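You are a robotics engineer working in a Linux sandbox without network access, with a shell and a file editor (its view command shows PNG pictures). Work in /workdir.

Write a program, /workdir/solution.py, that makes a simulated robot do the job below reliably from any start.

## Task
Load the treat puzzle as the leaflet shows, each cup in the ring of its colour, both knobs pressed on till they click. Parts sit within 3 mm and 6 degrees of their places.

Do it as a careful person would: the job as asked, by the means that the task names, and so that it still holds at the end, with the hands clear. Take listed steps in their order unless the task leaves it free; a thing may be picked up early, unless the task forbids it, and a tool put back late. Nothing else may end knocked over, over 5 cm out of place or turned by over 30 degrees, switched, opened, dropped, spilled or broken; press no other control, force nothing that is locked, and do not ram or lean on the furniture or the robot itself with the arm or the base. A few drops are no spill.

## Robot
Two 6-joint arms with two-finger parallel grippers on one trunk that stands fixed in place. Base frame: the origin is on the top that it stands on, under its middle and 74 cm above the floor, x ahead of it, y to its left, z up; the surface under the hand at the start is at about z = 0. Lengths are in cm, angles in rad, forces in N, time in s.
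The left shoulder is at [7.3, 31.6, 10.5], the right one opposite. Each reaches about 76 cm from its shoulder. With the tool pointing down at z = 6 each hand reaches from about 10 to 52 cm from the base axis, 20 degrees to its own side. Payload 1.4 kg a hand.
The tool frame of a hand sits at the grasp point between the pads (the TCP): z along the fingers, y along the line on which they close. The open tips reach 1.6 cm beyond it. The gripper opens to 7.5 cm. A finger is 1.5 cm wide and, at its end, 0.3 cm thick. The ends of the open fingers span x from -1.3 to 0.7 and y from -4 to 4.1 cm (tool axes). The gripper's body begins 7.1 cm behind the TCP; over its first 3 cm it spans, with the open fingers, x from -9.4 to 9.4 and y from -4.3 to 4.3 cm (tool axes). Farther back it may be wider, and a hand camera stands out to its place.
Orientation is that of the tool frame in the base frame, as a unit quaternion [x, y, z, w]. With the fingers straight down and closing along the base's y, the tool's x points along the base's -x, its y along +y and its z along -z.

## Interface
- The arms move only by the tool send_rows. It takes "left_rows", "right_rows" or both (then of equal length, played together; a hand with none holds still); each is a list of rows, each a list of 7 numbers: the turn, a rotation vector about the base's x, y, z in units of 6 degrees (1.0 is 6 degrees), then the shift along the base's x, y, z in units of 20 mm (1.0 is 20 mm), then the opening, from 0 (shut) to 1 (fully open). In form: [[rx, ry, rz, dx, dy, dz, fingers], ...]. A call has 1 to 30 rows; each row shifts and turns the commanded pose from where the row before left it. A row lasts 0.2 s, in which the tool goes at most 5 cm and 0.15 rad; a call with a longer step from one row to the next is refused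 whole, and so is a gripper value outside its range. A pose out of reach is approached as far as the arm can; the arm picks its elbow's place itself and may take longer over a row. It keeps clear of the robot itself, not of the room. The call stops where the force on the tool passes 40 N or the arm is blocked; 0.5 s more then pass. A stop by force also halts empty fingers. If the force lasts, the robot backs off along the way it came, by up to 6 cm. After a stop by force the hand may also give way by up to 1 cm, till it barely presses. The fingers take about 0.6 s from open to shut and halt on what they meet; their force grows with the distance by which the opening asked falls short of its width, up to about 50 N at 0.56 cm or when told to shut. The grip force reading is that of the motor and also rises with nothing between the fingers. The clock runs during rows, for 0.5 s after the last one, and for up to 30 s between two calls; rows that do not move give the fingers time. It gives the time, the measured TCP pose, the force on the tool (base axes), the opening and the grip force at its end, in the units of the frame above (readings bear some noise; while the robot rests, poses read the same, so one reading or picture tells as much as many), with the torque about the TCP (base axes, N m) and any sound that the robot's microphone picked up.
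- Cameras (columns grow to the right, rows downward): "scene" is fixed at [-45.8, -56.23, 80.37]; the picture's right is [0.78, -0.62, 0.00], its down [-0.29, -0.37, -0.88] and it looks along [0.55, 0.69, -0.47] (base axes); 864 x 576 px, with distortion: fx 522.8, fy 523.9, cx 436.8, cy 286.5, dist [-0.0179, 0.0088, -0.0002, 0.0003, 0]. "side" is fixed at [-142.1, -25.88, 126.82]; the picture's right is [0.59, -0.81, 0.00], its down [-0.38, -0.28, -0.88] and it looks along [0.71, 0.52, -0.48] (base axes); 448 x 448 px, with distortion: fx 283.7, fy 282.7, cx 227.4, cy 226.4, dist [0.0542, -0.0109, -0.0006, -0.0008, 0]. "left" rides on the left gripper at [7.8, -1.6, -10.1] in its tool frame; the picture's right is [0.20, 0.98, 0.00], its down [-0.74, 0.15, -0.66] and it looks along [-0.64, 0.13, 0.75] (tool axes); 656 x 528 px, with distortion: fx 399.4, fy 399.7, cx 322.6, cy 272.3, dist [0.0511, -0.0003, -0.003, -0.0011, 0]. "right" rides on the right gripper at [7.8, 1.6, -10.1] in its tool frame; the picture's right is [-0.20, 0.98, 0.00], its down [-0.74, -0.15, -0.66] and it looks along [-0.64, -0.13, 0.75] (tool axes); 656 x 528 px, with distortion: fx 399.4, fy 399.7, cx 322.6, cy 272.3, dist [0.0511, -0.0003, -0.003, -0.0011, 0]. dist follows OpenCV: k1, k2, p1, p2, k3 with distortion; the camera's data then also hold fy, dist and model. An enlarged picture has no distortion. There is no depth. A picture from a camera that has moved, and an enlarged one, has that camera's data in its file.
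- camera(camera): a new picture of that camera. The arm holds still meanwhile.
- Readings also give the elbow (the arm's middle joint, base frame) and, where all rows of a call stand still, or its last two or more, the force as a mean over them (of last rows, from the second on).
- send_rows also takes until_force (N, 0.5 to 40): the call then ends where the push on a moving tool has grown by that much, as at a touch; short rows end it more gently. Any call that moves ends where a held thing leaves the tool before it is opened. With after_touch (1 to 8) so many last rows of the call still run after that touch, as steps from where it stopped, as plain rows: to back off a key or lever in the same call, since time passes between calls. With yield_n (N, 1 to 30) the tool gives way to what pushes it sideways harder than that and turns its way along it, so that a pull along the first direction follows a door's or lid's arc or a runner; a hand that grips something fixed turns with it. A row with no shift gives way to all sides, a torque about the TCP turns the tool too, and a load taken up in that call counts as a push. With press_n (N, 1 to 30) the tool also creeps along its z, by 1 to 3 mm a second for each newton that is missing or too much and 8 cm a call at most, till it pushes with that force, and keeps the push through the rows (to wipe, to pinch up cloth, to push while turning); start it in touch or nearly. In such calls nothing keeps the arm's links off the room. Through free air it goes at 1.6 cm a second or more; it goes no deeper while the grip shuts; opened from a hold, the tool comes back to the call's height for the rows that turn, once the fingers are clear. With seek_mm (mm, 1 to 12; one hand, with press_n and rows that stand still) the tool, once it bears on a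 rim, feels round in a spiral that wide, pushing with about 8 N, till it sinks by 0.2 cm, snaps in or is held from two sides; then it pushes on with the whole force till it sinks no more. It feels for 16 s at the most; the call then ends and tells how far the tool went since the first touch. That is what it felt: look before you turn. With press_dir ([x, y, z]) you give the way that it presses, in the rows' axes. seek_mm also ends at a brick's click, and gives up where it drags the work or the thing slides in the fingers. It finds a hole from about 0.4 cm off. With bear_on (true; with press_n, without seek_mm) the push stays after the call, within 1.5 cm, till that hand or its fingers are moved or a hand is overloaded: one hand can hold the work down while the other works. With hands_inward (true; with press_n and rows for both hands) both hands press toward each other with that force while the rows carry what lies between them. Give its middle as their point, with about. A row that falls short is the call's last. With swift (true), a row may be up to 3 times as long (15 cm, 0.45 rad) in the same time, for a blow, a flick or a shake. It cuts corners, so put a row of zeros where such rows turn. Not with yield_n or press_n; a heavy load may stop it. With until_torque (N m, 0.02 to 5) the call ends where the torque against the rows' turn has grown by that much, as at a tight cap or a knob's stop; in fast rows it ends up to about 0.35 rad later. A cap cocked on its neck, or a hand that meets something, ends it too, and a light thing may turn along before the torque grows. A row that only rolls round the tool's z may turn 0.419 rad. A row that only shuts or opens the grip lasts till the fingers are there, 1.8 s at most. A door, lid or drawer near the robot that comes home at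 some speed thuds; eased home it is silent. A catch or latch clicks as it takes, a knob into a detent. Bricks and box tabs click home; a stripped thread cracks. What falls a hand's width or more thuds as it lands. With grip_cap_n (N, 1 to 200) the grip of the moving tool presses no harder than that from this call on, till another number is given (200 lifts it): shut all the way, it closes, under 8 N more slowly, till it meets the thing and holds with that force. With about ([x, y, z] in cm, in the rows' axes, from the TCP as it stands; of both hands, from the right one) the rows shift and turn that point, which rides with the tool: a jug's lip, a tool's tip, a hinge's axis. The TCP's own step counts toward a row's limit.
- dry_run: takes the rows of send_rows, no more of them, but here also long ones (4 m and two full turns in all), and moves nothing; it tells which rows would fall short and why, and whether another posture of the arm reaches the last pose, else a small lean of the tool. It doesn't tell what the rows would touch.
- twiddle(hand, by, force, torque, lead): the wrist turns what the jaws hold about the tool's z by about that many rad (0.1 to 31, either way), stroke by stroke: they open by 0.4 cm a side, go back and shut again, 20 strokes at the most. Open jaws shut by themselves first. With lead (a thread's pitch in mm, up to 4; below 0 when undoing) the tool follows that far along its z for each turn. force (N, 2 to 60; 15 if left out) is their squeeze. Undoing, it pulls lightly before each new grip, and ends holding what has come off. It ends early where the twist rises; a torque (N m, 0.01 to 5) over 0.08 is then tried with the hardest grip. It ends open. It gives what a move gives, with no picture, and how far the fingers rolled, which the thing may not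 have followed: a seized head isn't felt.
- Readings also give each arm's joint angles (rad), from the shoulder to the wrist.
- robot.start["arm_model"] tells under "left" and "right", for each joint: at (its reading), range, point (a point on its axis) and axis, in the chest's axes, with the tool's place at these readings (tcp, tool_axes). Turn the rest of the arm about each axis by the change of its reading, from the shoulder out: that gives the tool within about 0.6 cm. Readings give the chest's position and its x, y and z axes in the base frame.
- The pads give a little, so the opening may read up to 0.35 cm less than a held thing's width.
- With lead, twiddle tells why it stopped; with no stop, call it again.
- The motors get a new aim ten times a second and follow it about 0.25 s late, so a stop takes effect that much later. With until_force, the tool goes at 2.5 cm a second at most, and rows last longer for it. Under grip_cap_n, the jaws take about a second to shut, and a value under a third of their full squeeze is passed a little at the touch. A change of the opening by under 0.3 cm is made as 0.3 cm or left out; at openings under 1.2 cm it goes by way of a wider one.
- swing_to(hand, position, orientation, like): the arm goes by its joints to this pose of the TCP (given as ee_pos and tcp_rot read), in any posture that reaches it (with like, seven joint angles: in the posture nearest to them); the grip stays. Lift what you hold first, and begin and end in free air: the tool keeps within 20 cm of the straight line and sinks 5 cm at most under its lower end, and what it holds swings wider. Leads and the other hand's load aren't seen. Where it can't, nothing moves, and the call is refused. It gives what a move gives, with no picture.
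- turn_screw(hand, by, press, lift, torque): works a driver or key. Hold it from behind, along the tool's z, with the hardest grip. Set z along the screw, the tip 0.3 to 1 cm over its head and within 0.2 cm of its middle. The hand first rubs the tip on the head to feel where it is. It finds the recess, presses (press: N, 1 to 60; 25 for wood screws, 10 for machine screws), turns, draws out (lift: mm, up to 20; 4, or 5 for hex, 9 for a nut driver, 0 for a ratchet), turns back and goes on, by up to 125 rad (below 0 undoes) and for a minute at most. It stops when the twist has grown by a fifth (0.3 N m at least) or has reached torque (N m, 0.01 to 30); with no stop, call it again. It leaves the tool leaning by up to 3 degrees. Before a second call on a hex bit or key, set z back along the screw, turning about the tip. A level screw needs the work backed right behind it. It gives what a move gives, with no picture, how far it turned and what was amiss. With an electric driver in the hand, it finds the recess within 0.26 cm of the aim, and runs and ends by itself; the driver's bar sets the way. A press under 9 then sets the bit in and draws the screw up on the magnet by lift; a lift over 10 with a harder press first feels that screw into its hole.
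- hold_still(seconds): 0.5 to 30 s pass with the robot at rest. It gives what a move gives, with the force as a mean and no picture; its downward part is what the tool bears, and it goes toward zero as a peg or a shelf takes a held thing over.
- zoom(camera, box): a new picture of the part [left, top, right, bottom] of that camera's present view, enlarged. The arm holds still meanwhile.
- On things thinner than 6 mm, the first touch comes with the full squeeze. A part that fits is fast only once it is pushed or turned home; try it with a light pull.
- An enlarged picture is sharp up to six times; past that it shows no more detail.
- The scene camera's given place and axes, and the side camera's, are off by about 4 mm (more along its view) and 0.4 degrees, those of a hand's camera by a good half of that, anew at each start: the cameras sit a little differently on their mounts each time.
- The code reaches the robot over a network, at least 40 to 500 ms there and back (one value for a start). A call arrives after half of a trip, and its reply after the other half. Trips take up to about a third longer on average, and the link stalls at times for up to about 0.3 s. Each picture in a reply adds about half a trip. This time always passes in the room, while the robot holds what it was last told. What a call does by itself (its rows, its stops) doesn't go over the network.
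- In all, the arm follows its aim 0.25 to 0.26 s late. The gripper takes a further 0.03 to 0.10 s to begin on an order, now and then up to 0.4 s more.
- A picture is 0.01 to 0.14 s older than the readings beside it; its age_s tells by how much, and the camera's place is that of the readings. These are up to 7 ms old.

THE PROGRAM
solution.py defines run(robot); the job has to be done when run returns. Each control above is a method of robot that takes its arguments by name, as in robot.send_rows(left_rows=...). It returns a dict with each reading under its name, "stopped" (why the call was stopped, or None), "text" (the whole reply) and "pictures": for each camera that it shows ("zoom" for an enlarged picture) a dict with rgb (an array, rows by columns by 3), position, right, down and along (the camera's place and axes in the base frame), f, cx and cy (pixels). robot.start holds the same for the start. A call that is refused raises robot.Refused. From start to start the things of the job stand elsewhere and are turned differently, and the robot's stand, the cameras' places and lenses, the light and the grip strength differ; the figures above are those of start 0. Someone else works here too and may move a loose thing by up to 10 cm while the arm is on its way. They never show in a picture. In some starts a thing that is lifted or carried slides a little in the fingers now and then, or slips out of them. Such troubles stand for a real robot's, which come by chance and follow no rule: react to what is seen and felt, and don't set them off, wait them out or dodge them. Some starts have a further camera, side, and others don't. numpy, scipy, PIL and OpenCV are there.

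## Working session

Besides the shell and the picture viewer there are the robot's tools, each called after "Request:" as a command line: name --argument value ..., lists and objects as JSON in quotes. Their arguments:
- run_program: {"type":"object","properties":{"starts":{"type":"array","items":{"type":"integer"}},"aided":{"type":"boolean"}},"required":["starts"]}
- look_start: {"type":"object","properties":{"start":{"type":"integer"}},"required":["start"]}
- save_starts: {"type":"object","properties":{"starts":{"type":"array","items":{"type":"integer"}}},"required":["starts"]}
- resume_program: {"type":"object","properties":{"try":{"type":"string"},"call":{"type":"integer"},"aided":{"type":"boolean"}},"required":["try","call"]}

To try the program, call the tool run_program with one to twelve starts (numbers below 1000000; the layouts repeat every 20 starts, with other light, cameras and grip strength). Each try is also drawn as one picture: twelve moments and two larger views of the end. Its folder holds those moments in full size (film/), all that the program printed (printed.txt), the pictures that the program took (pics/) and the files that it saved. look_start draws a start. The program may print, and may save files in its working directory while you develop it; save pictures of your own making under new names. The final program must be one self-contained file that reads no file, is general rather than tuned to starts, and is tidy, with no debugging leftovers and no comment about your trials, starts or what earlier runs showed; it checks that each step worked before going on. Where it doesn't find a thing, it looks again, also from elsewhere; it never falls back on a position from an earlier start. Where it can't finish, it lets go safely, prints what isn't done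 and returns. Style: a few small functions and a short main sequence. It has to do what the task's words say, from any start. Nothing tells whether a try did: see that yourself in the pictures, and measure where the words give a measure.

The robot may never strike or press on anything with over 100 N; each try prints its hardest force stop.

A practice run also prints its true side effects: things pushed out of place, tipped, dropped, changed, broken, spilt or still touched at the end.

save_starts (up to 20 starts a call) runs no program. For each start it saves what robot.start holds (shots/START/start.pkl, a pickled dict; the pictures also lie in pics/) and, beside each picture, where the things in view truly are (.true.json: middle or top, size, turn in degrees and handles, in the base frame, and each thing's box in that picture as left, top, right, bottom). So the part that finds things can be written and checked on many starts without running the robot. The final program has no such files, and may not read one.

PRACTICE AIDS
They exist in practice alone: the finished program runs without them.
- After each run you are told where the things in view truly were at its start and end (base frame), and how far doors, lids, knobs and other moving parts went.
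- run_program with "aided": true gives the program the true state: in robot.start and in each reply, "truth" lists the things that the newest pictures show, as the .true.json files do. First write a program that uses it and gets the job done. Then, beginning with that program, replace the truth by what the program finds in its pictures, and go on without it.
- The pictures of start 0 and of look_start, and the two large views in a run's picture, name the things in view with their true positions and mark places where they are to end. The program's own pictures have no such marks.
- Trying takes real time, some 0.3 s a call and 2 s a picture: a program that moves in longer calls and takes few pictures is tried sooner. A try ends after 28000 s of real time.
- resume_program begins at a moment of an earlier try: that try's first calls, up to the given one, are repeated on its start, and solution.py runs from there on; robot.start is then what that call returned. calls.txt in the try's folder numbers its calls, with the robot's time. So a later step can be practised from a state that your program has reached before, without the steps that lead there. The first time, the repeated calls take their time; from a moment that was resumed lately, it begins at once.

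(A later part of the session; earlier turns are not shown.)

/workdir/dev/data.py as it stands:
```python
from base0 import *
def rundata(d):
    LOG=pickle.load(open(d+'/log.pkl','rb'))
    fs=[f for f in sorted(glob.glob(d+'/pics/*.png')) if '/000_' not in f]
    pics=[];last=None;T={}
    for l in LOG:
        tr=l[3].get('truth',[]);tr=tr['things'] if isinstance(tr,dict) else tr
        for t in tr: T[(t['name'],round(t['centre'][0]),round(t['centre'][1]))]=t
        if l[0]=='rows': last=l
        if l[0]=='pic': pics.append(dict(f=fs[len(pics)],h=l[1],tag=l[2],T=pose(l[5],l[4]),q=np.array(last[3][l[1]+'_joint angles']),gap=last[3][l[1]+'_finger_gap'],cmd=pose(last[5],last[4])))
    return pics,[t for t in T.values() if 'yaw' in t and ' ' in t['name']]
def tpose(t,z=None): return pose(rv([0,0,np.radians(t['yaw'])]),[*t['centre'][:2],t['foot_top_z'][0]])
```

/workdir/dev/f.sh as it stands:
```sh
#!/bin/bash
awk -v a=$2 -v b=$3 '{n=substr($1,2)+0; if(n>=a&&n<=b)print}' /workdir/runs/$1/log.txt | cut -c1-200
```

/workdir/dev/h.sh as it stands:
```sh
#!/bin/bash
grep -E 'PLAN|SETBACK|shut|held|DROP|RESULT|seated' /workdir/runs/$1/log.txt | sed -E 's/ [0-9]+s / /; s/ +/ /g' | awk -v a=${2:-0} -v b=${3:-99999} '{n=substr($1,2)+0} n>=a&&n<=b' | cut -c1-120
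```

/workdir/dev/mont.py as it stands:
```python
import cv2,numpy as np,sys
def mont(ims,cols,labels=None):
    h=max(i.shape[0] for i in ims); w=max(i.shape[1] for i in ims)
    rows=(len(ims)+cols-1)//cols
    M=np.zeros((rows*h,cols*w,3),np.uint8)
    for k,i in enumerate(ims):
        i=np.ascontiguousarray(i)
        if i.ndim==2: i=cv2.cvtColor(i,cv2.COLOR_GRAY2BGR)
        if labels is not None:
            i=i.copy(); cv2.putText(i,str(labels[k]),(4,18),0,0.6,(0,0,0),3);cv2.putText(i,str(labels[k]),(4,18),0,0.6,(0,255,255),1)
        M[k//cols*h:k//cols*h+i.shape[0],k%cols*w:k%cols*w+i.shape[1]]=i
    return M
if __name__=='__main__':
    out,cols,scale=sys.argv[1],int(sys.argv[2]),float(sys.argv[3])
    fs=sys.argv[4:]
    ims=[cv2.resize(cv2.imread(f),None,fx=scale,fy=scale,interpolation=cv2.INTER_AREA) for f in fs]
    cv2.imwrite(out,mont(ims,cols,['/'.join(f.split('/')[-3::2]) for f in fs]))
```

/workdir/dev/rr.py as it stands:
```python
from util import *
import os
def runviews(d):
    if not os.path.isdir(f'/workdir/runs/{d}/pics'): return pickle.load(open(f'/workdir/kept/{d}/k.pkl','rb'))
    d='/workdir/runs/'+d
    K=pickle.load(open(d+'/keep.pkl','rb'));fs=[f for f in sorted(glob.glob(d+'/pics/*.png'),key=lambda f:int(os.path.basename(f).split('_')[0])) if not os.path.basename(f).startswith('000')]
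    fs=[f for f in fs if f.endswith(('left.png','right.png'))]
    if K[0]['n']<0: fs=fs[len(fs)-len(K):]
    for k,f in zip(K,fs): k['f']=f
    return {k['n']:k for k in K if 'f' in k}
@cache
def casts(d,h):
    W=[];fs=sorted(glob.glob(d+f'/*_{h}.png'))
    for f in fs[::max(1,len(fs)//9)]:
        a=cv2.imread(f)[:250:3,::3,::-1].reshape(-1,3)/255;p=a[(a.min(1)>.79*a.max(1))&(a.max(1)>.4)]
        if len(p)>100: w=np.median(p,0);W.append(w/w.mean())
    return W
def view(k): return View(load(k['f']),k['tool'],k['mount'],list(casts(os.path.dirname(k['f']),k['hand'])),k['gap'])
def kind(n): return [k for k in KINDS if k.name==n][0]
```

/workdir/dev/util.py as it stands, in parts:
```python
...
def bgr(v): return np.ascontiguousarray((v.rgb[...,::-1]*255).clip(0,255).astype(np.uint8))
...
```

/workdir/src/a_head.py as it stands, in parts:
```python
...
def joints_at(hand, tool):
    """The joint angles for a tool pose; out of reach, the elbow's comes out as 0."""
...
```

View /workdir/runs/034_start416/film.png

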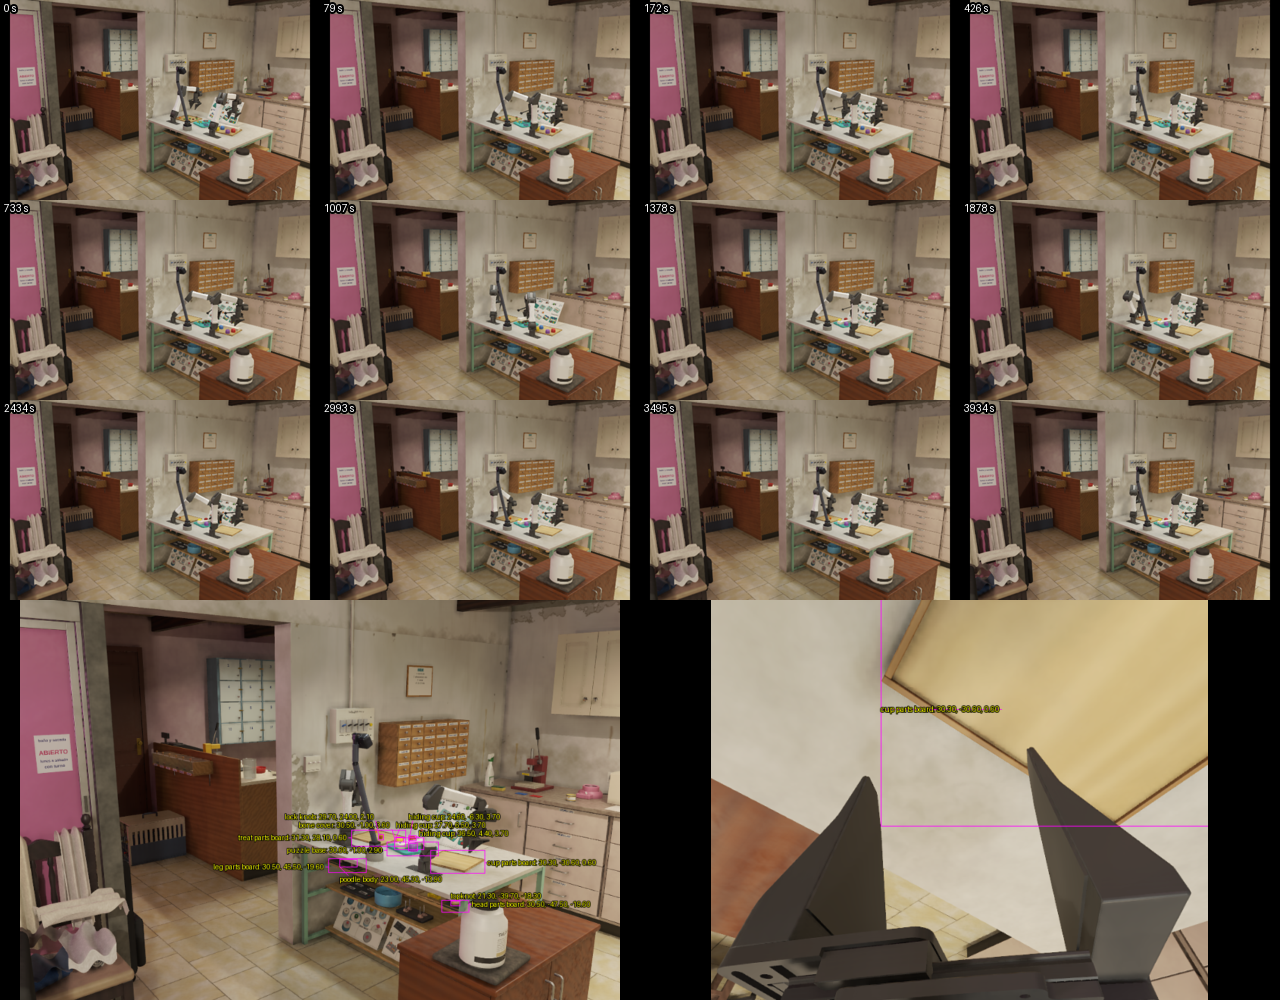

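```bash
cd /workdir/dev; cat util.py; cat keepv.py; python3 - <<'E'
from rr import *
R=runviews('034_start416')
print([ (n,R[n]['hand'][0]) for n in R if 225<n<680])
E
./f.sh 034_start416 266 336 | grep -v "  lower" | sed -E 's/ [0-9]+s / /; s/ +/ /g' | cut -c1-170
```

```text
import S,cv2,json,glob,pickle,numpy as np
from S import *
from scipy.optimize import least_squares
from mont import mont
from vis0 import load,draw
from data import rundata,tpose
np.set_printoptions(precision=2,suppress=True,linewidth=170)
def campose(p): return pose(p['position'],Rotation.from_matrix(np.array([p['right'],p['down'],p['along']]).T).as_matrix())
def bgr(v): return np.ascontiguousarray((v.rgb[...,::-1]*255).clip(0,255).astype(np.uint8))
def overlay(v,items,im=None,sc=1):
    if im is None:
        im=bgr(v);cs,_=cv2.findContours(np.uint8(v.clear),cv2.RETR_LIST,1);cv2.drawContours(im,cs,-1,(255,128,0))
        im=cv2.resize(im,None,fx=sc,fy=sc,interpolation=cv2.INTER_CUBIC)
    for o,T in items:
        P,px,n,off,found,inv_=v.observe(o,T,3);ok=found&inv_&(abs(off)<1.5)
        draw(im,px[~ok],(0,0,255),sc);draw(im,px[ok],(255,255,255) if o is not S.bone_outline else (0,160,0),sc)
    return im
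def crop(im,c,w):
    return cv2.getRectSubPix(im,(2*w,2*w),(float(round(c[0]))+.5,float(round(c[1]))+.5))
def rectify(v,T,z,x0,x1,y0,y1,sc,grid=True):
    X,Y=np.meshgrid(np.arange(x0,x1,1/sc),np.arange(y0,y1,1/sc))
    im=v.sample(bgr(v),v.project(apply(T,np.dstack([X,Y,0*X+z]))))
    if grid:
      for x in range(int(np.ceil(x0)),int(x1)+1):
        cv2.putText(im,str(x),(int((x-x0)*sc),12),0,.4,(0,0,255))
        for y in range(int(np.ceil(y0)),int(y1)+1): cv2.drawMarker(im,(round((x-x0)*sc),round((y-y0)*sc)),(0,0,255),0,5)
    return im
"""keepv.py RUN from to: saves those views outside runs/"""
from rr import *
import sys,shutil
run,a,b=sys.argv[1],int(sys.argv[2]),int(sys.argv[3]);d='/workdir/kept/'+run;os.makedirs(d,exist_ok=True)
O=pickle.load(open(d+'/k.pkl','rb')) if os.path.exists(d+'/k.pkl') else {}
for n,k in runviews(run).items():
    if a<=n<=b:
        for e in('.png','.json'): shutil.copy(k['f'][:-4]+e,d)
        O[n]=dict(k,f=d+'/'+os.path.basename(k['f']))
pickle.dump(O,open(d+'/k.pkl','wb'))
[(230, 'l'), (234, 'l'), (237, 'l'), (241, 'l'), (244, 'l'), (246, 'l'), (255, 'l'), (259, 'l'), (262, 'l'), (264, 'l'), (270, 'l'), (276, 'l'), (281, 'r'), (286, 'r'), (288, 'r'), (294, 'r'), (298, 'r'), (302, 'r'), (305, 'r'), (307, 'r'), (313, 'r'), (317, 'r'), (319, 'r'), (323, 'r'), (327, 'r'), (331, 'r'), (334, 'r'), (338, 'r'), (342, 'r'), (346, 'r'), (350, 'r'), (355, 'r'), (365, 'r'), (369, 'r'), (373, 'r'), (377, 'r'), (381, 'r'), (388, 'r'), (392, 'r'), (397, 'r'), (404, 'r'), (408, 'r'), (413, 'r'), (422, 'r'), (426, 'r'), (430, 'r'), (438, 'r'), (442, 'r'), (447, 'r'), (449, 'r'), (456, 'r'), (460, 'r'), (464, 'r'), (469, 'l'), (473, 'l'), (477, 'l'), (481, 'l'), (486, 'r'), (491, 'r'), (494, 'r'), (501, 'r'), (505, 'r'), (509, 'r'), (514, 'l'), (518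, 'l'), (522, 'l'), (526, 'l'), (530, 'l'), (534, 'l'), (538, 'l'), (542, 'l'), (546, 'l'), (549, 'l'), (551, 'l'), (570, 'l'), (574, 'l'), (578, 'l'), (580, 'l'), (586, 'l'), (590, 'l'), (596, 'l'), (604, 'l'), (608, 'l'), (612, 'r'), (615, 'r'), (619, 'l'), (624, 'r'), (627, 'r'), (629, 'r'), (635, 'r'), (637, 'r'), (641, 'r'), (644, 'r'), (662, 'r'), (666, 'r'), (670, 'r'), (675, 'r'), (677, 'r')]
#266 shut [-0.3 -0.1 -1.2] 2.48
#270 held [0.2 0.2 0.3] [-0. 0. 0.] 2 3 0.08 
#270 SETBACK the mint treat has turned in the fingers
#271 NOTE send_rows ['stopped in row 1 (left hand): the held thing left the tool; the commanded pose is now the measured one']
#276 base 334 0.91
#276 base 334 0.91
#276 seen left blue[ 28.5 -26.1 0.9] mint[24. -5.9 2.2]
#279 PLAN mint treat True right -0.1 tilt -6 [24. -6. 4.5] 60 [24.1 -6. 4.1] 45 tilt -8
#281 base 322 0.94
#281 base 322 0.94
#281 seen right knob[22.9 18.9 1.2] mint[24.3 -6.3 1.6]
#286 pick [ 1.2 0.3 -0.2] 66 0.92
#288 pick [ 0.4 0.3 -0.4] 65 0.9
#289 open [-0.5 -0.4 0.3] 3.99
#290 shut [-0.7 -0.4 -0.2] 3.42
#290 SETBACK the fingers missed the mint treat
#294 base 367 0.91
#294 base 368 0.91
#294 SETBACK a mint treat has left its seat
#298 base 376 0.89
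#298 base 376 0.89
#298 seen right mint[24.3 -6.9 2.4]
#300 PLAN mint treat True right 0.1 tilt -8 [24.2 -7. 4.7] 30 [33.4 -9.2 4.1] 90 tilt -8
#302 base 310 0.87
#302 base 310 0.87
#302 seen right mint[24.6 -6.6 2. ]
#305 pick [-0.8 1. -0.7] 60 0.84
#307 pick [-1.3 0.7 0.6] 50 0.7
#308 open [-0.1 -0.9 -0.8] 3.91
#309 shut [-0.2 -0.8 -0.9] 2.23
#313 held [ 6.2 -0.5 -5.6] [ 0.5 -8.6 0. ] 21 34 0.97 SLID
#313 base 345 0.93
#313 base 344 0.93
#313 seen right 
#317 sight 258 0.9 [-0.6 0.9 0.2]
#317 miss [-1.2 -0.1 2.6]
#319 sight 251 0.89 [-0.1 0.3 0. ]
#319 miss [-0.4 -0.3 -0.3]
#323 sight 236 0.88 [ 0.9 -0.7 -0.1]
#323 seated? [0.1 0.2 0.6]
#327 sight 365 0.93 [-0.7 0.1 0.3]
#327 RESULT mint treat [-2.1 0.2 -0.1] 63 0.88
#331 base 368 0.94
#331 base 368 0.94
#331 seen right 
#333 LOOK right [ 24. -13.6] [ 21. -16.3]
#334 base 282 0.91
#334 base 282 0.91
#334 seen right yell[ 21. -25. 0.6] blue[ 28.6 -26.7 0.8] mint[ 30.3 -24. 1.4]L0.09
#336 PLAN mint treat False right 8.8 tilt 30 [ 30.1 -22.7 2.6] 86 [30.8 20.1 2.7] 45 tilt -38
```

```bash
cd /workdir/dev; cat mont.py; cat S.py; python3 keepv.py 034_start416 225 700; python3 keepv.py 034_start414 180 900;  python3 keepv.py 034_start419 360 400; python3 - <<'E'
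from rr import *
R=runviews('034_start416')
ims=[]
for n in (276,281,286,288,294,298):
    im=bgr(view(R[n]));cv2.putText(im,str(n),(5,25),0,.9,(0,0,255),2);ims.append(im)
mont(ims,3)
E
```

```text
import cv2,numpy as np,sys
def mont(ims,cols,labels=None):
    h=max(i.shape[0] for i in ims); w=max(i.shape[1] for i in ims)
    rows=(len(ims)+cols-1)//cols
    M=np.zeros((rows*h,cols*w,3),np.uint8)
    for k,i in enumerate(ims):
        i=np.ascontiguousarray(i)
        if i.ndim==2: i=cv2.cvtColor(i,cv2.COLOR_GRAY2BGR)
        if labels is not None:
            i=i.copy(); cv2.putText(i,str(labels[k]),(4,18),0,0.6,(0,0,0),3);cv2.putText(i,str(labels[k]),(4,18),0,0.6,(0,255,255),1)
        M[k//cols*h:k//cols*h+i.shape[0],k%cols*w:k%cols*w+i.shape[1]]=i
    return M
if __name__=='__main__':
    out,cols,scale=sys.argv[1],int(sys.argv[2]),float(sys.argv[3])
    fs=sys.argv[4:]
    ims=[cv2.resize(cv2.imread(f),None,fx=scale,fy=scale,interpolation=cv2.INTER_AREA) for f in fs]
    cv2.imwrite(out,mont(ims,cols,['/'.join(f.split('/')[-3::2]) for f in fs]))
import glob as _g
exec(''.join(open(f).read() for f in sorted(_g.glob('/workdir/src/[a-y]_*.py'))))
QUIET=[True]
def say(*a):
    if not QUIET[0]: print(*a)
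def strain(*a): pass
def keep(*a): pass

Table.done=property(lambda s:STEPS.index(s.todo[0]) if s.todo else 14,lambda s,v:setattr(s,'todo',list(STEPS[v:])))
def find(v,t,k): return find_bone(v,True) if k is BONE else find_turned(v,t,k,True)
```

```bash
cd /workdir/dev; cat > show.py <<'E'
"""show.py RUN cols n n n ... -> /tmp/a.png"""
from rr import *
import sys
R=runviews(sys.argv[1]);ns=[int(a) for a in sys.argv[3:]]
cv2.imwrite('/tmp/a.png',mont([bgr(view(R[n]))[:430] for n in ns],int(sys.argv[2]),ns))
E
python3 show.py 034_start416 2 281 288 294 298 608 619
```

```text
(no output)
```

View /tmp/a.png

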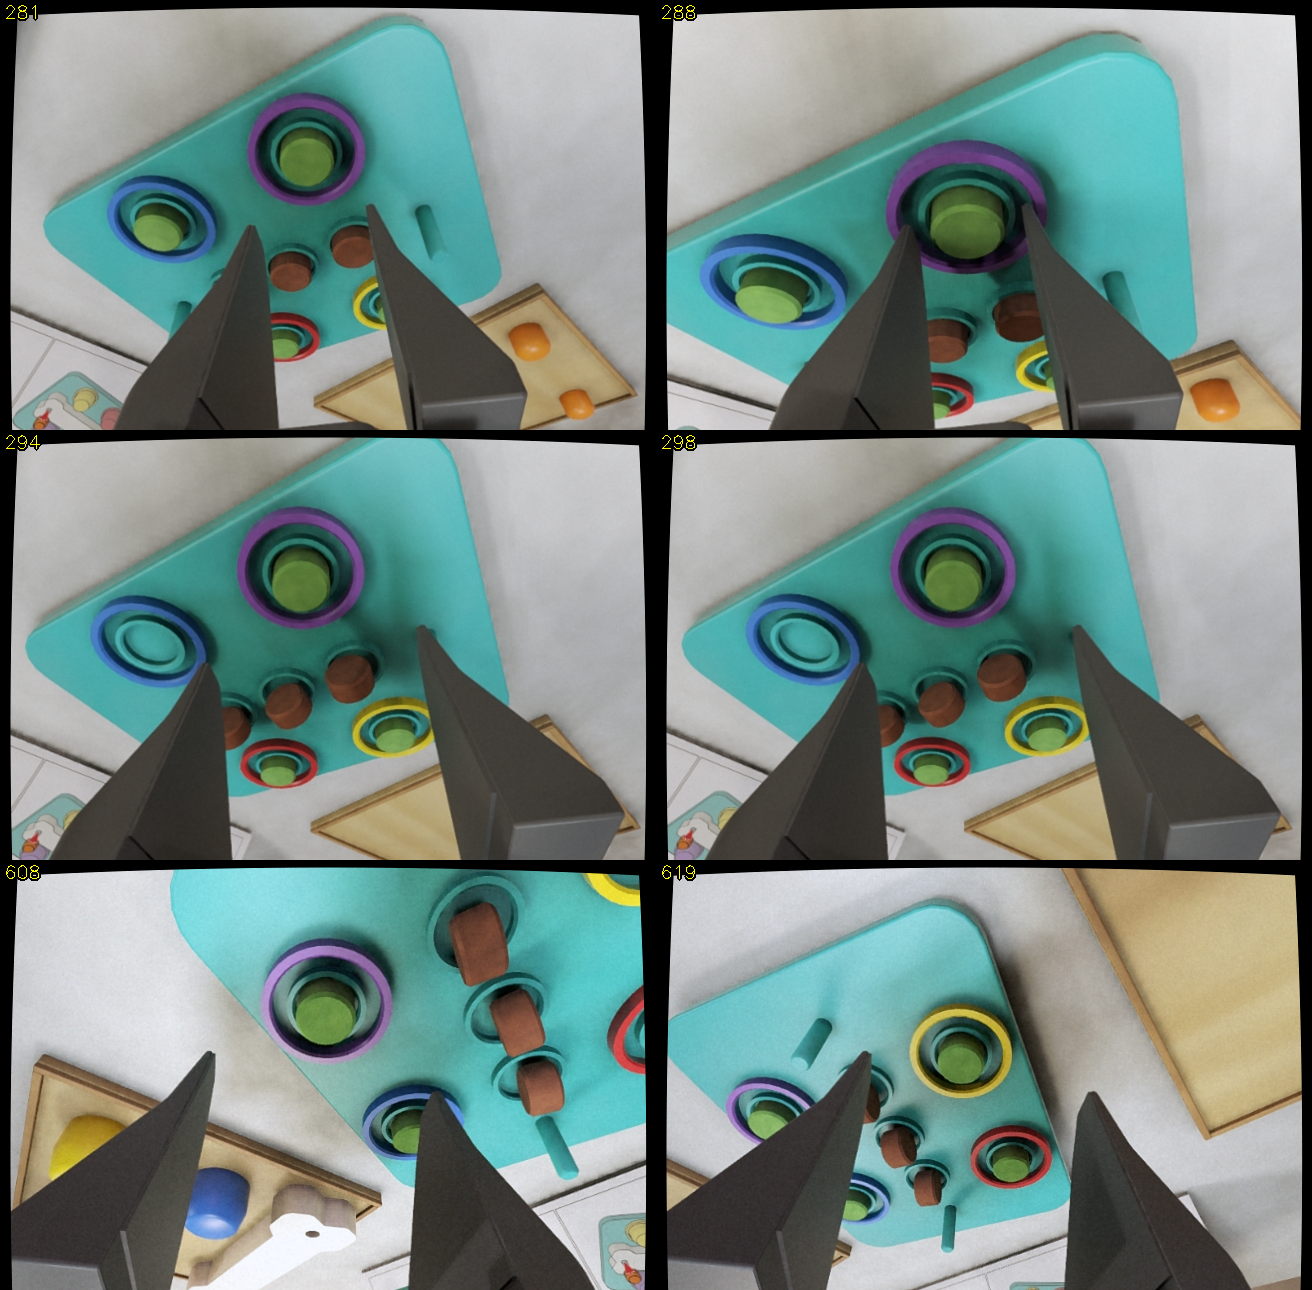

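```bash
cd /workdir/dev; sed -n 289,295p ../runs/034_start416/calls.txt | cut -c1-250; ./h.sh 034_start414 195 420; python3 - <<'E'
from rr import *
R=runviews('034_start414')
print([ (n,R[n]['hand'][0]) for n in R if 195<n<300])
E
./f.sh 034_start416 510 546 | grep -vE "  lower| base [0-9]" | sed -E 's/ [0-9]+s / /; s/ +/ /g' | cut -c1-190
```

```text
289 444.6 s send_rows
290 446.4 s send_rows
291 447.6 s send_rows
292 450.2 s send_rows
293 451.6 s send_rows
294 451.9 s camera
295 453.5 s send_rows
#199 shut [-0.7 -0.3 -0.9] 2.5
#203 held [ 0. 0. -0.1] [-0. -0. 0.] 34 33 0.95 
#206 NOTE send_rows ['stopped in row 11 (left hand): the held thing left the tool; the commanded pose is now the measure
#207 SETBACK the mint treat has slipped
#213 PLAN mint treat True left 0.3 tilt 0 [19.4 34.5 4.3] 60 [19.7 34.6 4. ] 47 tilt 0
#215 SETBACK the mint treat needs another grip
#233 PLAN mint treat True left 4.7 tilt 8 [19.5 35.5 3.7] 33 [19.5 35.4 4.1] -28 tilt 8
#235 SETBACK the mint treat needs another grip
#253 PLAN mint treat True left 15.9 tilt -8 [19.2 35. 3.4] 90 [19.2 35.1 4.1] 77 tilt -8
#264 shut [ 1.2 0.4 -0.8] 3.55
#264 SETBACK the fingers missed the mint treat
#268 SETBACK a mint treat has left its seat
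#274 PLAN mint treat True left 0.0 tilt 0 [17.4 55.7 3. ] 60 [29. 36.3 4. ] -92 tilt 0
#291 SETBACK something is in the hand's way
#297 PLAN mint treat True left 0.0 tilt 0 [16.4 57.6 2. ] 90 [29. 36.3 4. ] -92 tilt 0
#308 shut [ 3.9 -1.2 5.3] 2.45
#312 held [ 0.6 -0. 0.2] [-0. 0. -0.] 37 38 0.95 
#312 SETBACK a liver treat has left its seat
#338 PLAN liver treat True left 0.1 tilt -1 [22.5 31.9 4.8] 30 [24.1 29.9 4. ] -2 tilt 0
#340 SETBACK the liver treat needs another grip
#346 PLAN liver treat True left 2.8 tilt 1 [22.8 31.5 4.4] 75 [24.4 29.3 4. ] -2 tilt 0
#357 shut [-0.1 -0.1 -1.8] 2.52
#361 held [ 0.3 -0.2 -0.1] [-0. 0.1 0. ] 23 35 0.65 
#378 seated? [0.1 0.1 1.1]
#382 RESULT liver treat [-1.4 0.5 0. ] 64 0.89
#388 PLAN mint treat True left 0.1 tilt 0 [17.7 55.8 2.4] 90 [29.1 35.3 4. ] -62 tilt 0
#402 SETBACK something is in the hand's way
#408 PLAN mint treat True left 0.1 tilt 0 [16.3 57.7 2.6] 30 [29.1 35.3 4. ] -62 tilt 0
[(197, 'l'), (203, 'l'), (211, 'l'), (215, 'l'), (219, 'l'), (235, 'l'), (239, 'l'), (255, 'l'), (260, 'l'), (262, 'l'), (268, 'l'), (272, 'l'), (276, 'l'), (283, 'l'), (289, 'l'), (295, 'l'), (299, 'l')]
#512 PLAN mint treat False left 9.6 tilt -37 [ 30.6 -19.7 3.5] -97 [29.7 24.2 2.6] -105 tilt 38
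#514 seen left red [ 29.8 -39.2 1.3] yell[ 21. -24.3 1. ] purp[ 22.7 -36.7 1.3] bone[ 37.9 -29.7 1.3] mint[ 30.3 -19.8 2.3]L0.10 blue[ 29.7 -23.9 1.1]
#514 SETBACK the mint treat needs another grip
#518 seen left red [ 29.8 -39.3 1.3] yell[ 21. -24.4 1. ] purp[ 22.7 -36.9 1.2] mint[ 30.2 -21.2 2.4]L0.09 bone[ 38. -29.7 1.4] blue[ 29.7 -23.9 1.1]
#520 PLAN mint treat False left 9.3 tilt -37 [ 30.4 -19.8 3.5] -97 [29.7 24.2 2.6] -105 tilt 38
#522 seen left red [ 29.8 -39.3 1.4] yell[ 21. -24.4 1. ] bone[ 38. -29.7 1.4] mint[ 30.4 -19.9 2.3]L0.15 blue[ 29.7 -23.9 1.1]
#522 SETBACK the mint treat needs another grip
#526 seen left red [ 29.8 -39.3 1.4] purp[ 22.7 -36.6 1.4] yell[ 21. -24.3 1.1] mint[ 30.2 -21.2 2.4]L0.04 bone[ 38. -29.7 1.4] blue[ 29.7 -23.9 1.2]
#528 PLAN mint treat False left 8.7 tilt -37 [ 30.4 -19.8 3.5] -97 [29.7 24.2 2.6] -105 tilt 38
#530 seen left red [ 29.7 -39.3 1.3] purp[ 22.6 -36.8 1.3] yell[ 21. -24.3 1.1] bone[ 37.9 -29.8 1.3] mint[ 30.3 -19.9 2.3]L0.14 blue[ 29.6 -23.9 1.1]
#530 SETBACK the mint treat needs another grip
#534 seen left red [ 29.9 -39.3 1.4] purp[ 22.7 -36.4 1.5] yell[ 21.1 -24.4 1.1] mint[ 30.2 -21.2 2.4]L0.11 bone[ 38. -29.7 1.4] blue[ 29.7 -23.9 1.2]
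#536 PLAN mint treat False left 8.7 tilt -37 [ 30.4 -19.8 3.5] -97 [29.7 24.2 2.5] -105 tilt 38
#538 seen left red [ 29.8 -39.3 1.4] yell[ 21. -24.4 1.1] bone[ 37.9 -29.8 1.4] mint[ 30.3 -19.9 2.4]L0.10 blue[ 29.7 -23.9 1.2]
#538 SETBACK the mint treat needs another grip
#542 seen left red [ 29.9 -39.3 1.4] purp[ 22.8 -36.4 1.5] yell[ 21.1 -24.4 1.1] mint[ 30.3 -21.3 2.4]L0.03 bone[ 38. -29.7 1.4] blue[ 29.8 -23.9 1.2]
#544 PLAN mint treat False left 9.9 tilt -37 [ 30.4 -19.8 3.4] -97 [29.7 24.2 2.6] -105 tilt 38
#546 seen left red [ 29.8 -39.3 1.3] mint[ 30.2 -21.2 2.3]L0.13 yell[ 21. -24.4 1. ] bone[ 37.9 -29.8 1.3] blue[ 29.7 -23.9 1.1]
```

```bash
cd /workdir/dev; python3 show.py 034_start414 2 211 255 262 268 283 289; ./f.sh 034_start414 207 297 | grep -vE "  lower| base [0-9]" | sed -E 's/ [0-9]+s / /; s/ +/ /g' | cut -c1-150 | awk '!/DRY/ || (c++<4)'
```

```text
#207 SETBACK the mint treat has slipped
#211 seen left knob[26.4 43.7 1. ] mint[19.4 34.5 2. ]
#213 PLAN mint treat True left 0.3 tilt 0 [19.4 34.5 4.3] 60 [19.7 34.6 4. ] 47 tilt 0
#215 seen left mint[40.9 36.9 0.2] knob[26.1 44.5 1.1] mint[19.3 35.5 1.4]
#215 SETBACK the mint treat needs another grip
#219 seen left mint[40.9 36.7 0.3] knob[26.3 44.6 1. ] mint[19.3 35.5 1.4]
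#233 PLAN mint treat True left 4.7 tilt 8 [19.5 35.5 3.7] 33 [19.5 35.4 4.1] -28 tilt 8
#235 seen left knob[26.1 44.4 0.6] mint[19.2 35.1 1.1]
#235 SETBACK the mint treat needs another grip
#239 seen left knob[26.1 44.4 0.6] mint[19.2 35.1 1.1]
#253 PLAN mint treat True left 15.9 tilt -8 [19.2 35. 3.4] 90 [19.2 35.1 4.1] 77 tilt -8
#255 seen left knob[26.4 44.3 1.2] mint[19.3 35.4 1.6]
#260 pick [-0.5 1.2 0.9] 61 0.85
#262 pick [ 0.1 0.1 -0.1] 60 0.84
#263 open [ 0.6 0.3 -0. ] 3.89
#264 shut [ 1.2 0.4 -0.8] 3.55
#264 SETBACK the fingers missed the mint treat
#268 SETBACK a mint treat has left its seat
#272 seen left mint[17.4 55.7 0.7] knob[25. 61.8 1.4]
#274 PLAN mint treat True left 0.0 tilt 0 [17.4 55.7 3. ] 60 [29. 36.3 4. ] -92 tilt 0
#276 seen left mint[38.6 64.1 1.4] mint[16.3 57.4 -0.1]
#283 pick [-0.5 0.4 0.6] 69 0.96
#287 STRAIN [ -3.2 -5.7 -17.9] [-0.5 1.6 12.9]
#288 STRAIN [ -3.3 -7.2 -22.4] [-0.5 1.3 15.7]
#289 pick [-0.7 0.9 -0.6] 64 0.89
#290 STRAIN [ -4.8 -8.2 -31.1] [-0.5 2.6 22.3]
#291 SETBACK something is in the hand's way
#295 seen left knob[24.5 63.4 0.9] mint[16.3 57.6 -0.2]
#297 PLAN mint treat True left 0.0 tilt 0 [16.4 57.6 2. ] 90 [29. 36.3 4. ] -92 tilt 0
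```

View /tmp/a.png

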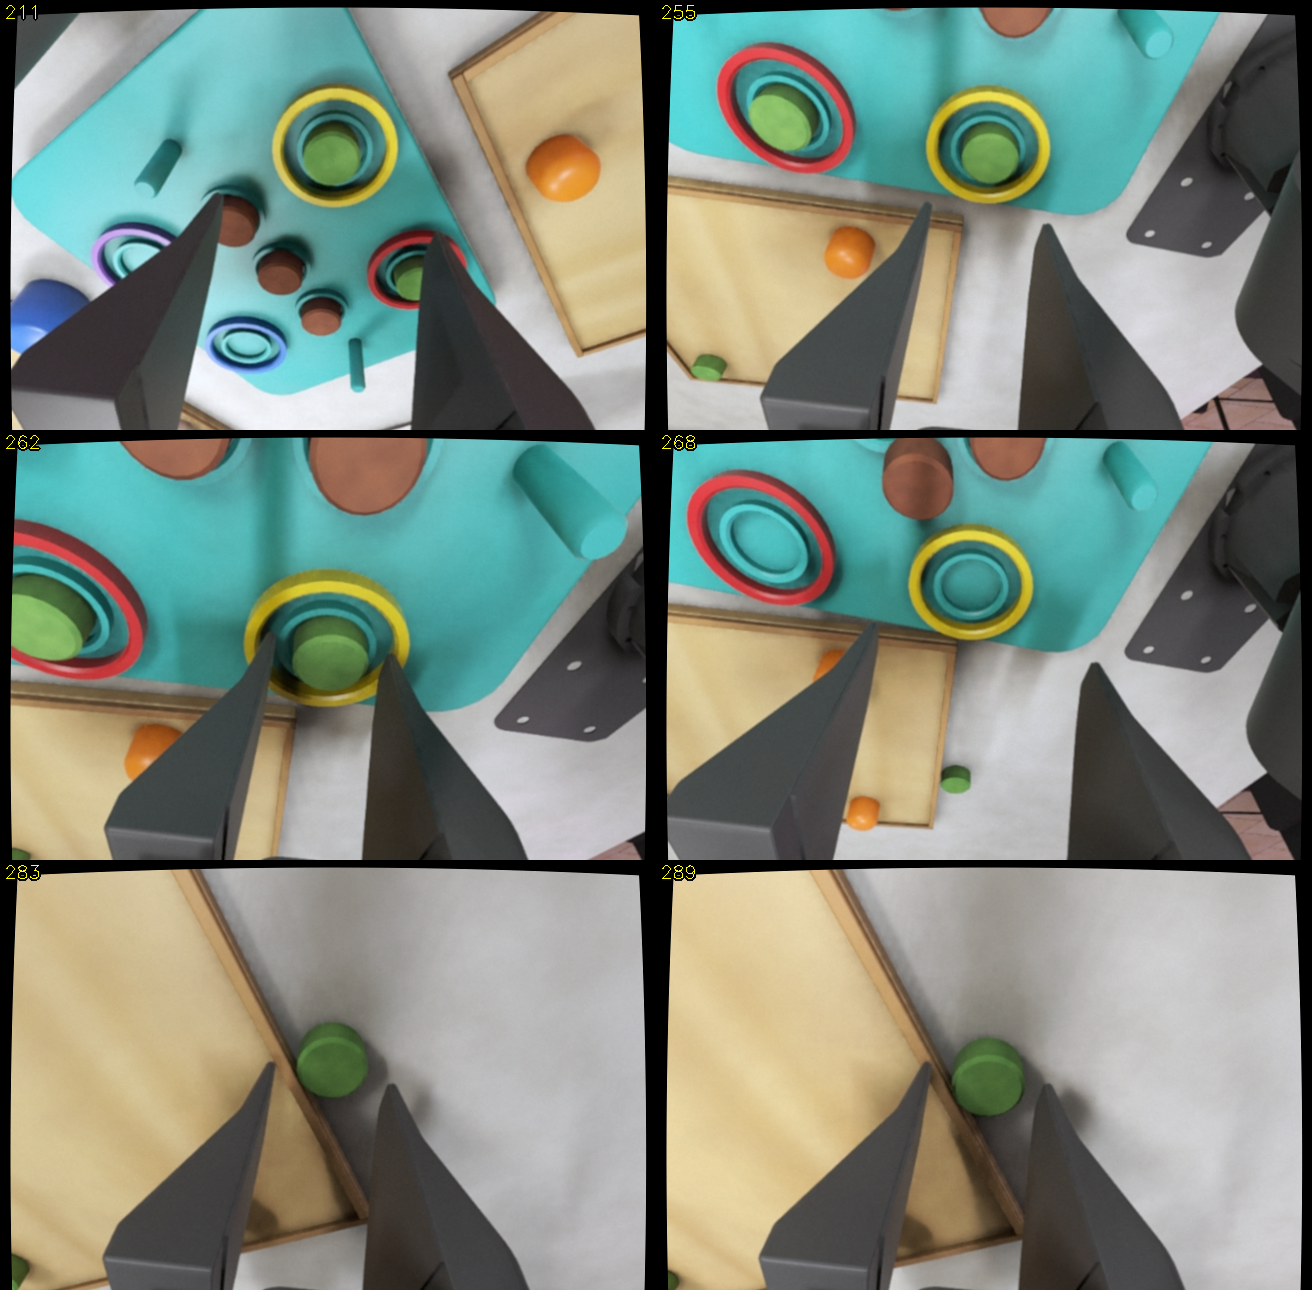

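```bash
cd /workdir/dev; ./f.sh 034_start419 330 400 | grep -vE "  lower| base [0-9]" | sed -E 's/ [0-9]+s / /; s/ +/ /g' | cut -c1-190 | awk '!/DRY/ || (c++<8)'; python3 - <<'E'
from rr import *
R=runviews('034_start419')
for n in R:
    if 325<n<400: print(n,R[n]['hand'],R[n]['tool'][:3,3],joints_at(R[n]['hand'],R[n]['tool']))
E
```

```text
#333 pick [-0.7 2.6 0.1] 70 0.97
#336 pick [-0.2 -0.1 0.5] 68 0.95
#336 open [ 0. -0.2 2.3] 6.05
#337 shut [-0.8 0.6 1.3] 4.59
#341 held [ 0.5 -0.1 -0. ] [0.1 0.1 0. ] 40 41 0.8 
#341 seen right knob[19.5 37.2 2.1]
#345 sight 132 0.84 [ 1.9 -1.2 2. ]
#345 miss [0.3 1.9 1.8]
#351 sight 132 0.81 [ 0.2 -0.2 -0.6]
#351 miss [-0.1 -0.1 0.2]
#358 sight 110 0.79 [-1.8 1. 0.5]
#358 seated? [ 0.9 -0.9 0.1]
#362 sight 158 0.89 [ 0.8 -0.6 6.5]
#362 RESULT red cup [0.5 0.4 0.1] 31 1.0
#365 LOOK left [50. 25.4] [30.1 27.5]
#366 seen left 
#368 LOOK left [11. 12.4] [14.2 14.9]
#369 seen left 
#372 LOOK right [11. -0.6] [14.4 -2.6]
#373 seen right yell[ 5. -12.9 -0.2]
#376 PLAN yellow cup True left 0.1 tilt -8 [ 4.9 -12.7 2.6] -90 [25.1 9. 4.6] 12 tilt -8
#378 seen left purp[ 22.3 -20. 1.5] yell[ 7.3 -15.7 0.7]
#381 STRAIN [ 8.1 -8.4 -11.6] [ 0.1 1. -0.6]
#382 STRAIN [ 12.4 -11.8 -15.4] [-0.7 1.8 0.1]
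#383 STRAIN [ 16.7 -15.7 -19.1] [0. 2.3 0.1]
#384 SETBACK something is in the hand's way
#386 NOTE send_rows ['left hand out of reach, approached as far as the arm can: row 2 (row 2: the arm would meet the other arm; shor']
#387 SETBACK out of reach
#389 NOTE send_rows ['left hand out of reach, approached as far as the arm can: row 1 (row 1: the arm would meet the other arm; shor']
#390 SETBACK out of reach
#392 NOTE send_rows ['left hand out of reach, approached as far as the arm can: row 1 (row 1: the arm would meet the other arm; shor']
#393 SETBACK out of reach
#395 NOTE send_rows ['left hand out of reach, approached as far as the arm can: row 1 (row 1: the arm would meet the other arm; shor']
#396 SETBACK out of reach
#398 NOTE send_rows ['left hand out of reach, approached as far as the arm can: row 1 (row 1: the arm would meet the other arm; shor']
#399 SETBACK out of reach
328 right [ 27.88 -20.2   10.57] [ 0.42 -0.34  1.95  1.12 -0.04 -0.11]
333 right [ 29.88 -18.94   7.59] [ 0.42 -0.24  2.    0.96 -0.04 -0.08]
336 right [ 29.68 -18.78   4.28] [ 0.43 -0.21  2.12  0.81 -0.04 -0.08]
341 right [25.19 18.62 10.75] [1.21 0.86 0.43 1.42 0.1  0.19]
345 right [24.24 18.82  6.8 ] [1.22 0.78 0.74 1.18 0.08 0.21]
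351 right [24.4  18.65  6.58] [1.22 0.78 0.76 1.17 0.07 0.2 ]
358 right [24.32 18.76  5.61] [1.22 0.77 0.82 1.11 0.07 0.2 ]
362 right [24.4  18.53 10.48] [1.22 0.78 0.6  1.31 0.08 0.2 ]
366 left [29.71 27.49 12.63] [-0.1   0.04  1.54  1.56  0.   -0.01]
369 left [14.21 14.52 12.75] [-1.31 -0.33  1.85  1.62  0.01  1.17]
373 right [14.83 -2.85 12.65] [ 1.4   0.09  1.49  1.55  0.01 -1.19]
378 left [  5.23 -11.88  10.7 ] [-1.59  0.63  0.81  1.55 -0.01 -0.04]
```

View /workdir/runs/034_start419/film.png

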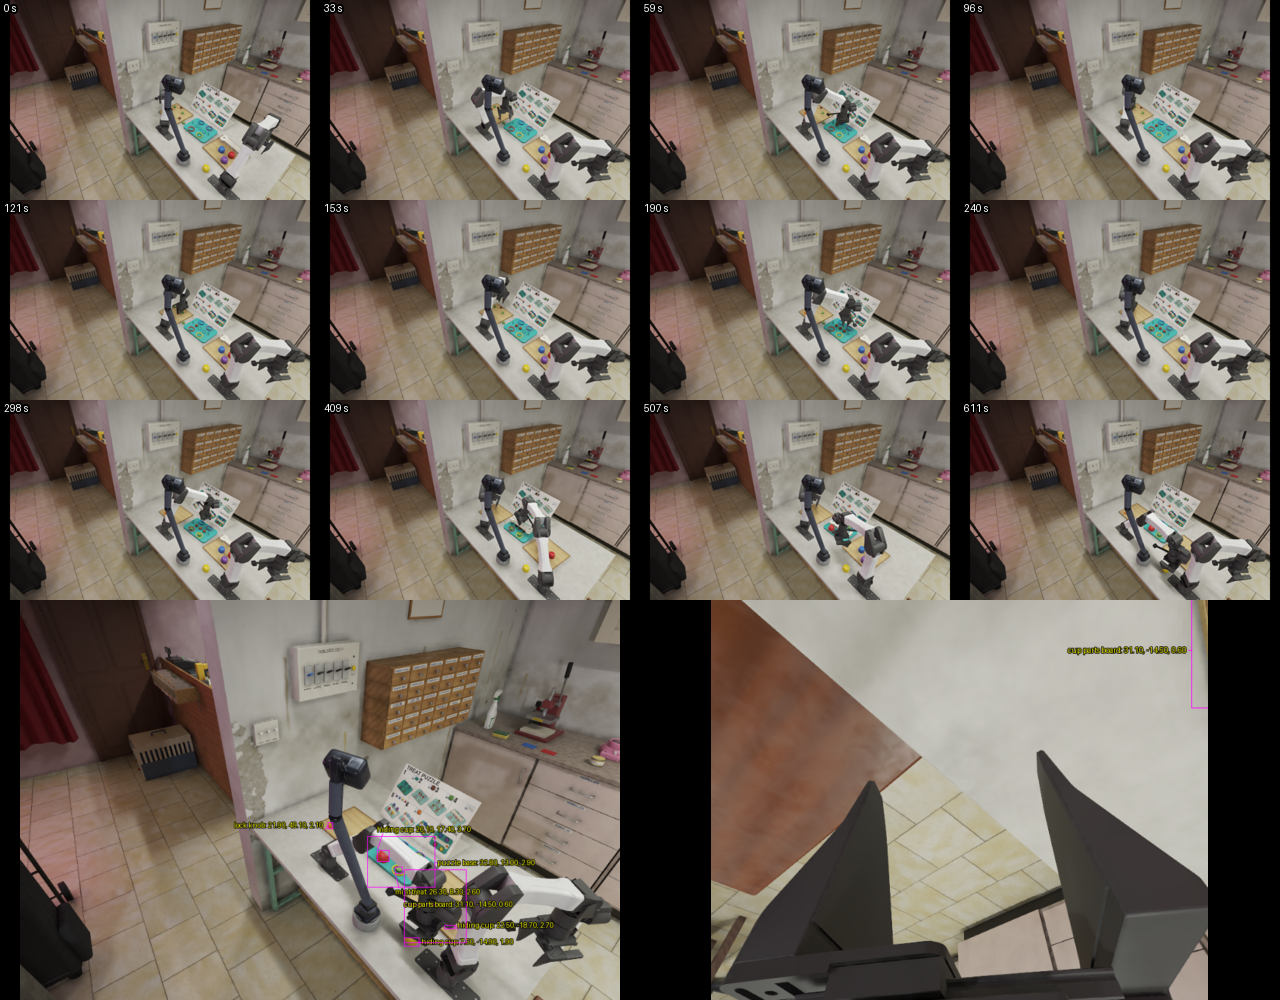

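```bash
cd /workdir/dev; cat c8.py | head -50; cat ed.py; cat mock.py | head -80
```

```text
from rr import *
import sys,re
S.say=lambda *a:None
ims=[];lab=[]
for spec in sys.argv[1:]:
    run,n=spec.split(',');n=int(n)
    K=runviews(run);L=open(f'../runs/{run}/log.txt').read();tb=Table()
    ends=[int(a) for a in re.findall(r'#(\d+) \d+s RESULT',L)]+[int(a) for a in re.findall(r'#(\d+) \d+s +press.*True',L)]
    ns=[int(a) for a in re.findall(r'#(\d+) \d+s +seen',L) if int(a)<=n][-4:]
    for m in ns:
        k=K[m];v=view(k);tb.done=sum(e<m for e in ends)
        if k['held']: v=v.without([Thing(kind(k['held'][0]),k['tool']@k['held'][1])])
        class A: sightings=4;tool=k['tool'];hand=k['hand'];learn_level=lambda b:None
        old=list(tb.loose);tb.note(A,v)
    new=[t for t in tb.loose if t not in old and (t.lean>.12 or tb.on_base(t))]
    print(spec,k['held'] and k['held'][0],tb.todo[0][0].name,[(t.kind.name,(m:=off_ring(v,t.kind,tb.base).match(outline_of(t.kind),t.pose,slack(.1,.1,.01,.01),3)).hits,round(m.share,2)) for t in new])
    ims.append(overlay(v,[(outline_of(t.kind),t.pose) for t in new]));lab.append(n)
cv2.imwrite('/tmp/a.png',mont(ims,2,lab))
def sub(f,a,b):
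    f='/workdir/'+f;s=open(f).read();assert s.count(a)==1,(f,s.count(a),a);open(f,'w').write(s.replace(a,b))
"""Kinematic stand-in for the robot, to exercise the program's logic offline."""
from util import *
from t3 import layout
import sys,time,os
RGB=dict(teal=(50,160,155),red=(170,35,35),yellow=(185,160,30),blue=(45,85,160),purple=(120,55,155),liver=(120,75,58),mint=(95,145,60),orange=(215,120,35))
class Refused(Exception): pass
class Mock:
    Refused=Refused
    def __init__(s,n,trouble=None):
        s.rng=r=np.random.default_rng(n);tb=layout(n%20);s.base,s.things=tb.base,tb.loose;s.trouble=trouble;s.calls=s.pics=0;s.bumps=[]
        bone=tb.of_kind(BONE)[0];s.trays=[shifted(bone.pose,(-7.8,0,-.8)),pose((30,s.base[1,3]+28,0))]
        for k in KINDS:
            while len(tb.of_kind(k))<sum(a is k for a,_ in STEPS):
                p=apply(s.trays[k not in CUPS],(*r.uniform(-9,3,2),.8))
                if clearance(p[None],tb.pillars())>3: s.things.append(Thing(k,pose(p)))
        s.a={h:dict(aim=pose(FOOT[h]+(33.6,0,12.5),hand_turn(0)),gap=7.5,held=None,err=np.r_[r.normal(size=3)*.035],off=np.r_[r.normal(size=2)*.5,-.5]) for h in FOOT}
        for h,a in s.a.items(): a['q']=joints_at(h,a['aim']);a['T']=a['aim']
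        s.st=pickle.load(open('/workdir/shots/0/start.pkl','rb'))
        s.mount={h:inv(pose(s.st[h+'_ee_pos'],Rotation.from_quat(s.st[h+'_tcp_rot']).as_matrix()))@campose(s.st['pictures'][h]) for h in FOOT}
        s.start=s.reply();s.start['pictures']={h:s.camera(h)['pictures'][h] for h in FOOT}
    def true(s,h):
        a=s.a[h];T=a['T'];A=turn(UP*heading(T[:3,3]-FOOT[h]));return pose(T[:3,3]+A@a['off'],turn(A@a['err'])@T[:3,:3])
    def reply(s,stopped=None,text=''):
        r=dict(stopped=stopped,text=text,t=s.calls,pictures={})
        for h,a in s.a.items(): r|={h+'_ee_pos':a['T'][:3,3].round(2),h+'_tcp_rot':Rotation.from_matrix(a['T'][:3,:3]).as_quat().round(3),h+'_finger_gap':a['gap'],h+'_joint angles':[0]*7,h+'_wrist_force':[0,0,a.get('f',0)],h+'_grasp_force':0}
        return r
    def aims(s,k):
        h='left' if 'left_rows' in k else 'right';T=s.a[h]['aim'];assert 0<len(k[h+'_rows'])<=30
        for r in k[h+'_rows']:
            r=np.array(r);assert np.isfinite(r).all();T=pose(T[:3,3]+2*r[3:6],turn(r[:3]*6*DEG)@T[:3,:3]);yield h,T,r
    def ok(s,h,T):
        j=joints_at(h,T);return j[2]>.01 and j[2]<2.81 and (abs(j[3:]-WRIST_MIDDLES)<WRIST_LIMITS+.04).all() and norm(apply(T,gripper_points(7.5))[:,:2],axis=1).min()>4
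    def dry_run(s,**k):
        s.calls+=1;return dict(text='every row is in reach' if all(s.ok(h,T) for h,T,_ in s.aims(k)) else 'would fall short')
    def swing_to(s,hand,position,orientation,like):
        s.calls+=1;s.a[hand]['aim']=pose(position,Rotation.from_quat(orientation).as_matrix());s.a[hand]['f']=0;return s.reply()
    def hold_still(s,seconds): return s.reply()
    def floor(s,t,force=0):
        p=apply(inv(s.base),t.middle)
        if (abs(p[:2])<PLATE_HALF).all():
            for k,seat in STEPS:
                d=apart(p,np.array(seat))
                if k.profile==t.kind.profile and d<1.2: return seat[2]+(k.entry if d>.25 else .25*(k is KNOB and not getattr(t,'home',0)))
            return PLATE_TOP
        return .8*any((abs(apply(inv(T),t.middle)[:2])<12.5).all() for T in s.trays)
    def rest(s,t):
        m=t.middle;z=t.pose[:3,2];goal=UP*np.sign(z[2]) if abs(z[2])>.68 else z*(1,1,0)/norm(z[:2])
        t.pose=pose(m,turn(swing(z,goal))@t.pose[:3,:3])@pose(-t.kind.height/2*UP);t.pose=shifted(t.pose,(s.floor(t)-t.points()[:,2].min())*UP)
    def send_rows(s,**k):
        s.calls+=1;text=''
        if 'seek_mm' in k:
            h='left' if 'left_rows' in k else 'right';a=s.a[h];t=a['held'][0];d=min([(apply(s.base,x)-t.middle)*(1,1,0) for kd,x in STEPS if kd is t.kind],key=norm)
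            if norm(d)<.5: a['aim']=a['T']=shifted(a['T'],d-t.kind.entry*UP);a['q']=joints_at(h,a['T']);s.bumps.append(('seek',s.calls,round(norm(d),2)))
        for h,T,r in list(s.aims(k)):
            if norm(r[:3])*6*DEG>.15 or norm(r[3:6])>2.5 or not 0<=r[6]<=1: raise Refused(f'row too long {r}')
        for h,T,r in list(s.aims(k)):
            a=s.a[h];a['aim']=T;a['f']=0
            if s.ok(h,T):
                q=joints_at(h,pose(T[:3,3].round(1),T[:3,:3]));w=FRICTION*1.3;a['q']=np.clip(a['q'],q-w,q+w);a['T']=tool_at(h,a['q'])
            else: text='hand out of reach';a['aim']=a['T'];s.bumps.append(('reach',s.calls,T[:3,3].round()))
            o=r[6]*7.5
            if a['held']:
                t,G=a['held'];t.pose=s.true(h)@G;d=s.floor(t)-t.points()[:,2].min()
                if t.kind is KNOB and s.floor(t)<4.9 and s.floor(t)>4.5 and max(5*d,k.get('press_n',0))>15: t.home=1;text='heard: snap';d=s.floor(t)-t.points()[:,2].min();a['T']=shifted(a['T'],d*UP);a['f']=max(0,5*d)
                elif d>0: a['T']=shifted(a['T'],d*UP);a['f']=5*d
                t.pose=s.true(h)@G
                if o>t.kind.width: a['held']=None;a['gap']=o;s.rest(t)
            else:
                for t in sorted(s.things,key=lambda t:-t.kind.width):
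                    G=inv(s.true(h))@t.pose;m=apply(inv(s.true(h)),t.middle)
                    if o<t.kind.width<a['gap'] and abs(m[0])<(6 if t.kind is BONE else 1.2) and abs(m[1])<(a['gap']-t.kind.width)/2+.2 and apply(s.true(h),TIP*UP)[2]<t.points()[:,2].max()-.2:
                        G=pose(m*(1,0,1),turn(swing(G[:3,2],G[:3,2]*(1,0,1)/norm(G[[0,2],2])))@G[:3,:3])@pose(-t.kind.height/2*UP);a['held']=(t,G);o=t.kind.width-.1;break
                a['gap']=o
            tb=Table();tb.base=s.base;tb.loose=[t for t in s.things if not(a['held'] and t is a['held'][0])];P=tb.pillars();P=P[P[:,2]!=RING_OUTER]
            if clearance(apply(s.true(h),gripper_points(round(a['gap'],1))),P)<-.25: s.bumps.append(('bump',s.calls,T[:3,3].round()))
            if s.trouble and (x:=s.trouble(s,h)): return s.reply(x,x)
        return s.reply(None,text)
    def camera(s,camera):
        s.calls+=1;s.pics+=1;h=camera;T=s.true(h);C=T@s.mount[h];K=np.array([[400,0,323],[0,400,272],[0,0,1.]]);im=np.full((528*2,656*2,3),175,np.uint8);eye=C[:3,3]
        def poly(P,c,hull=True):
```

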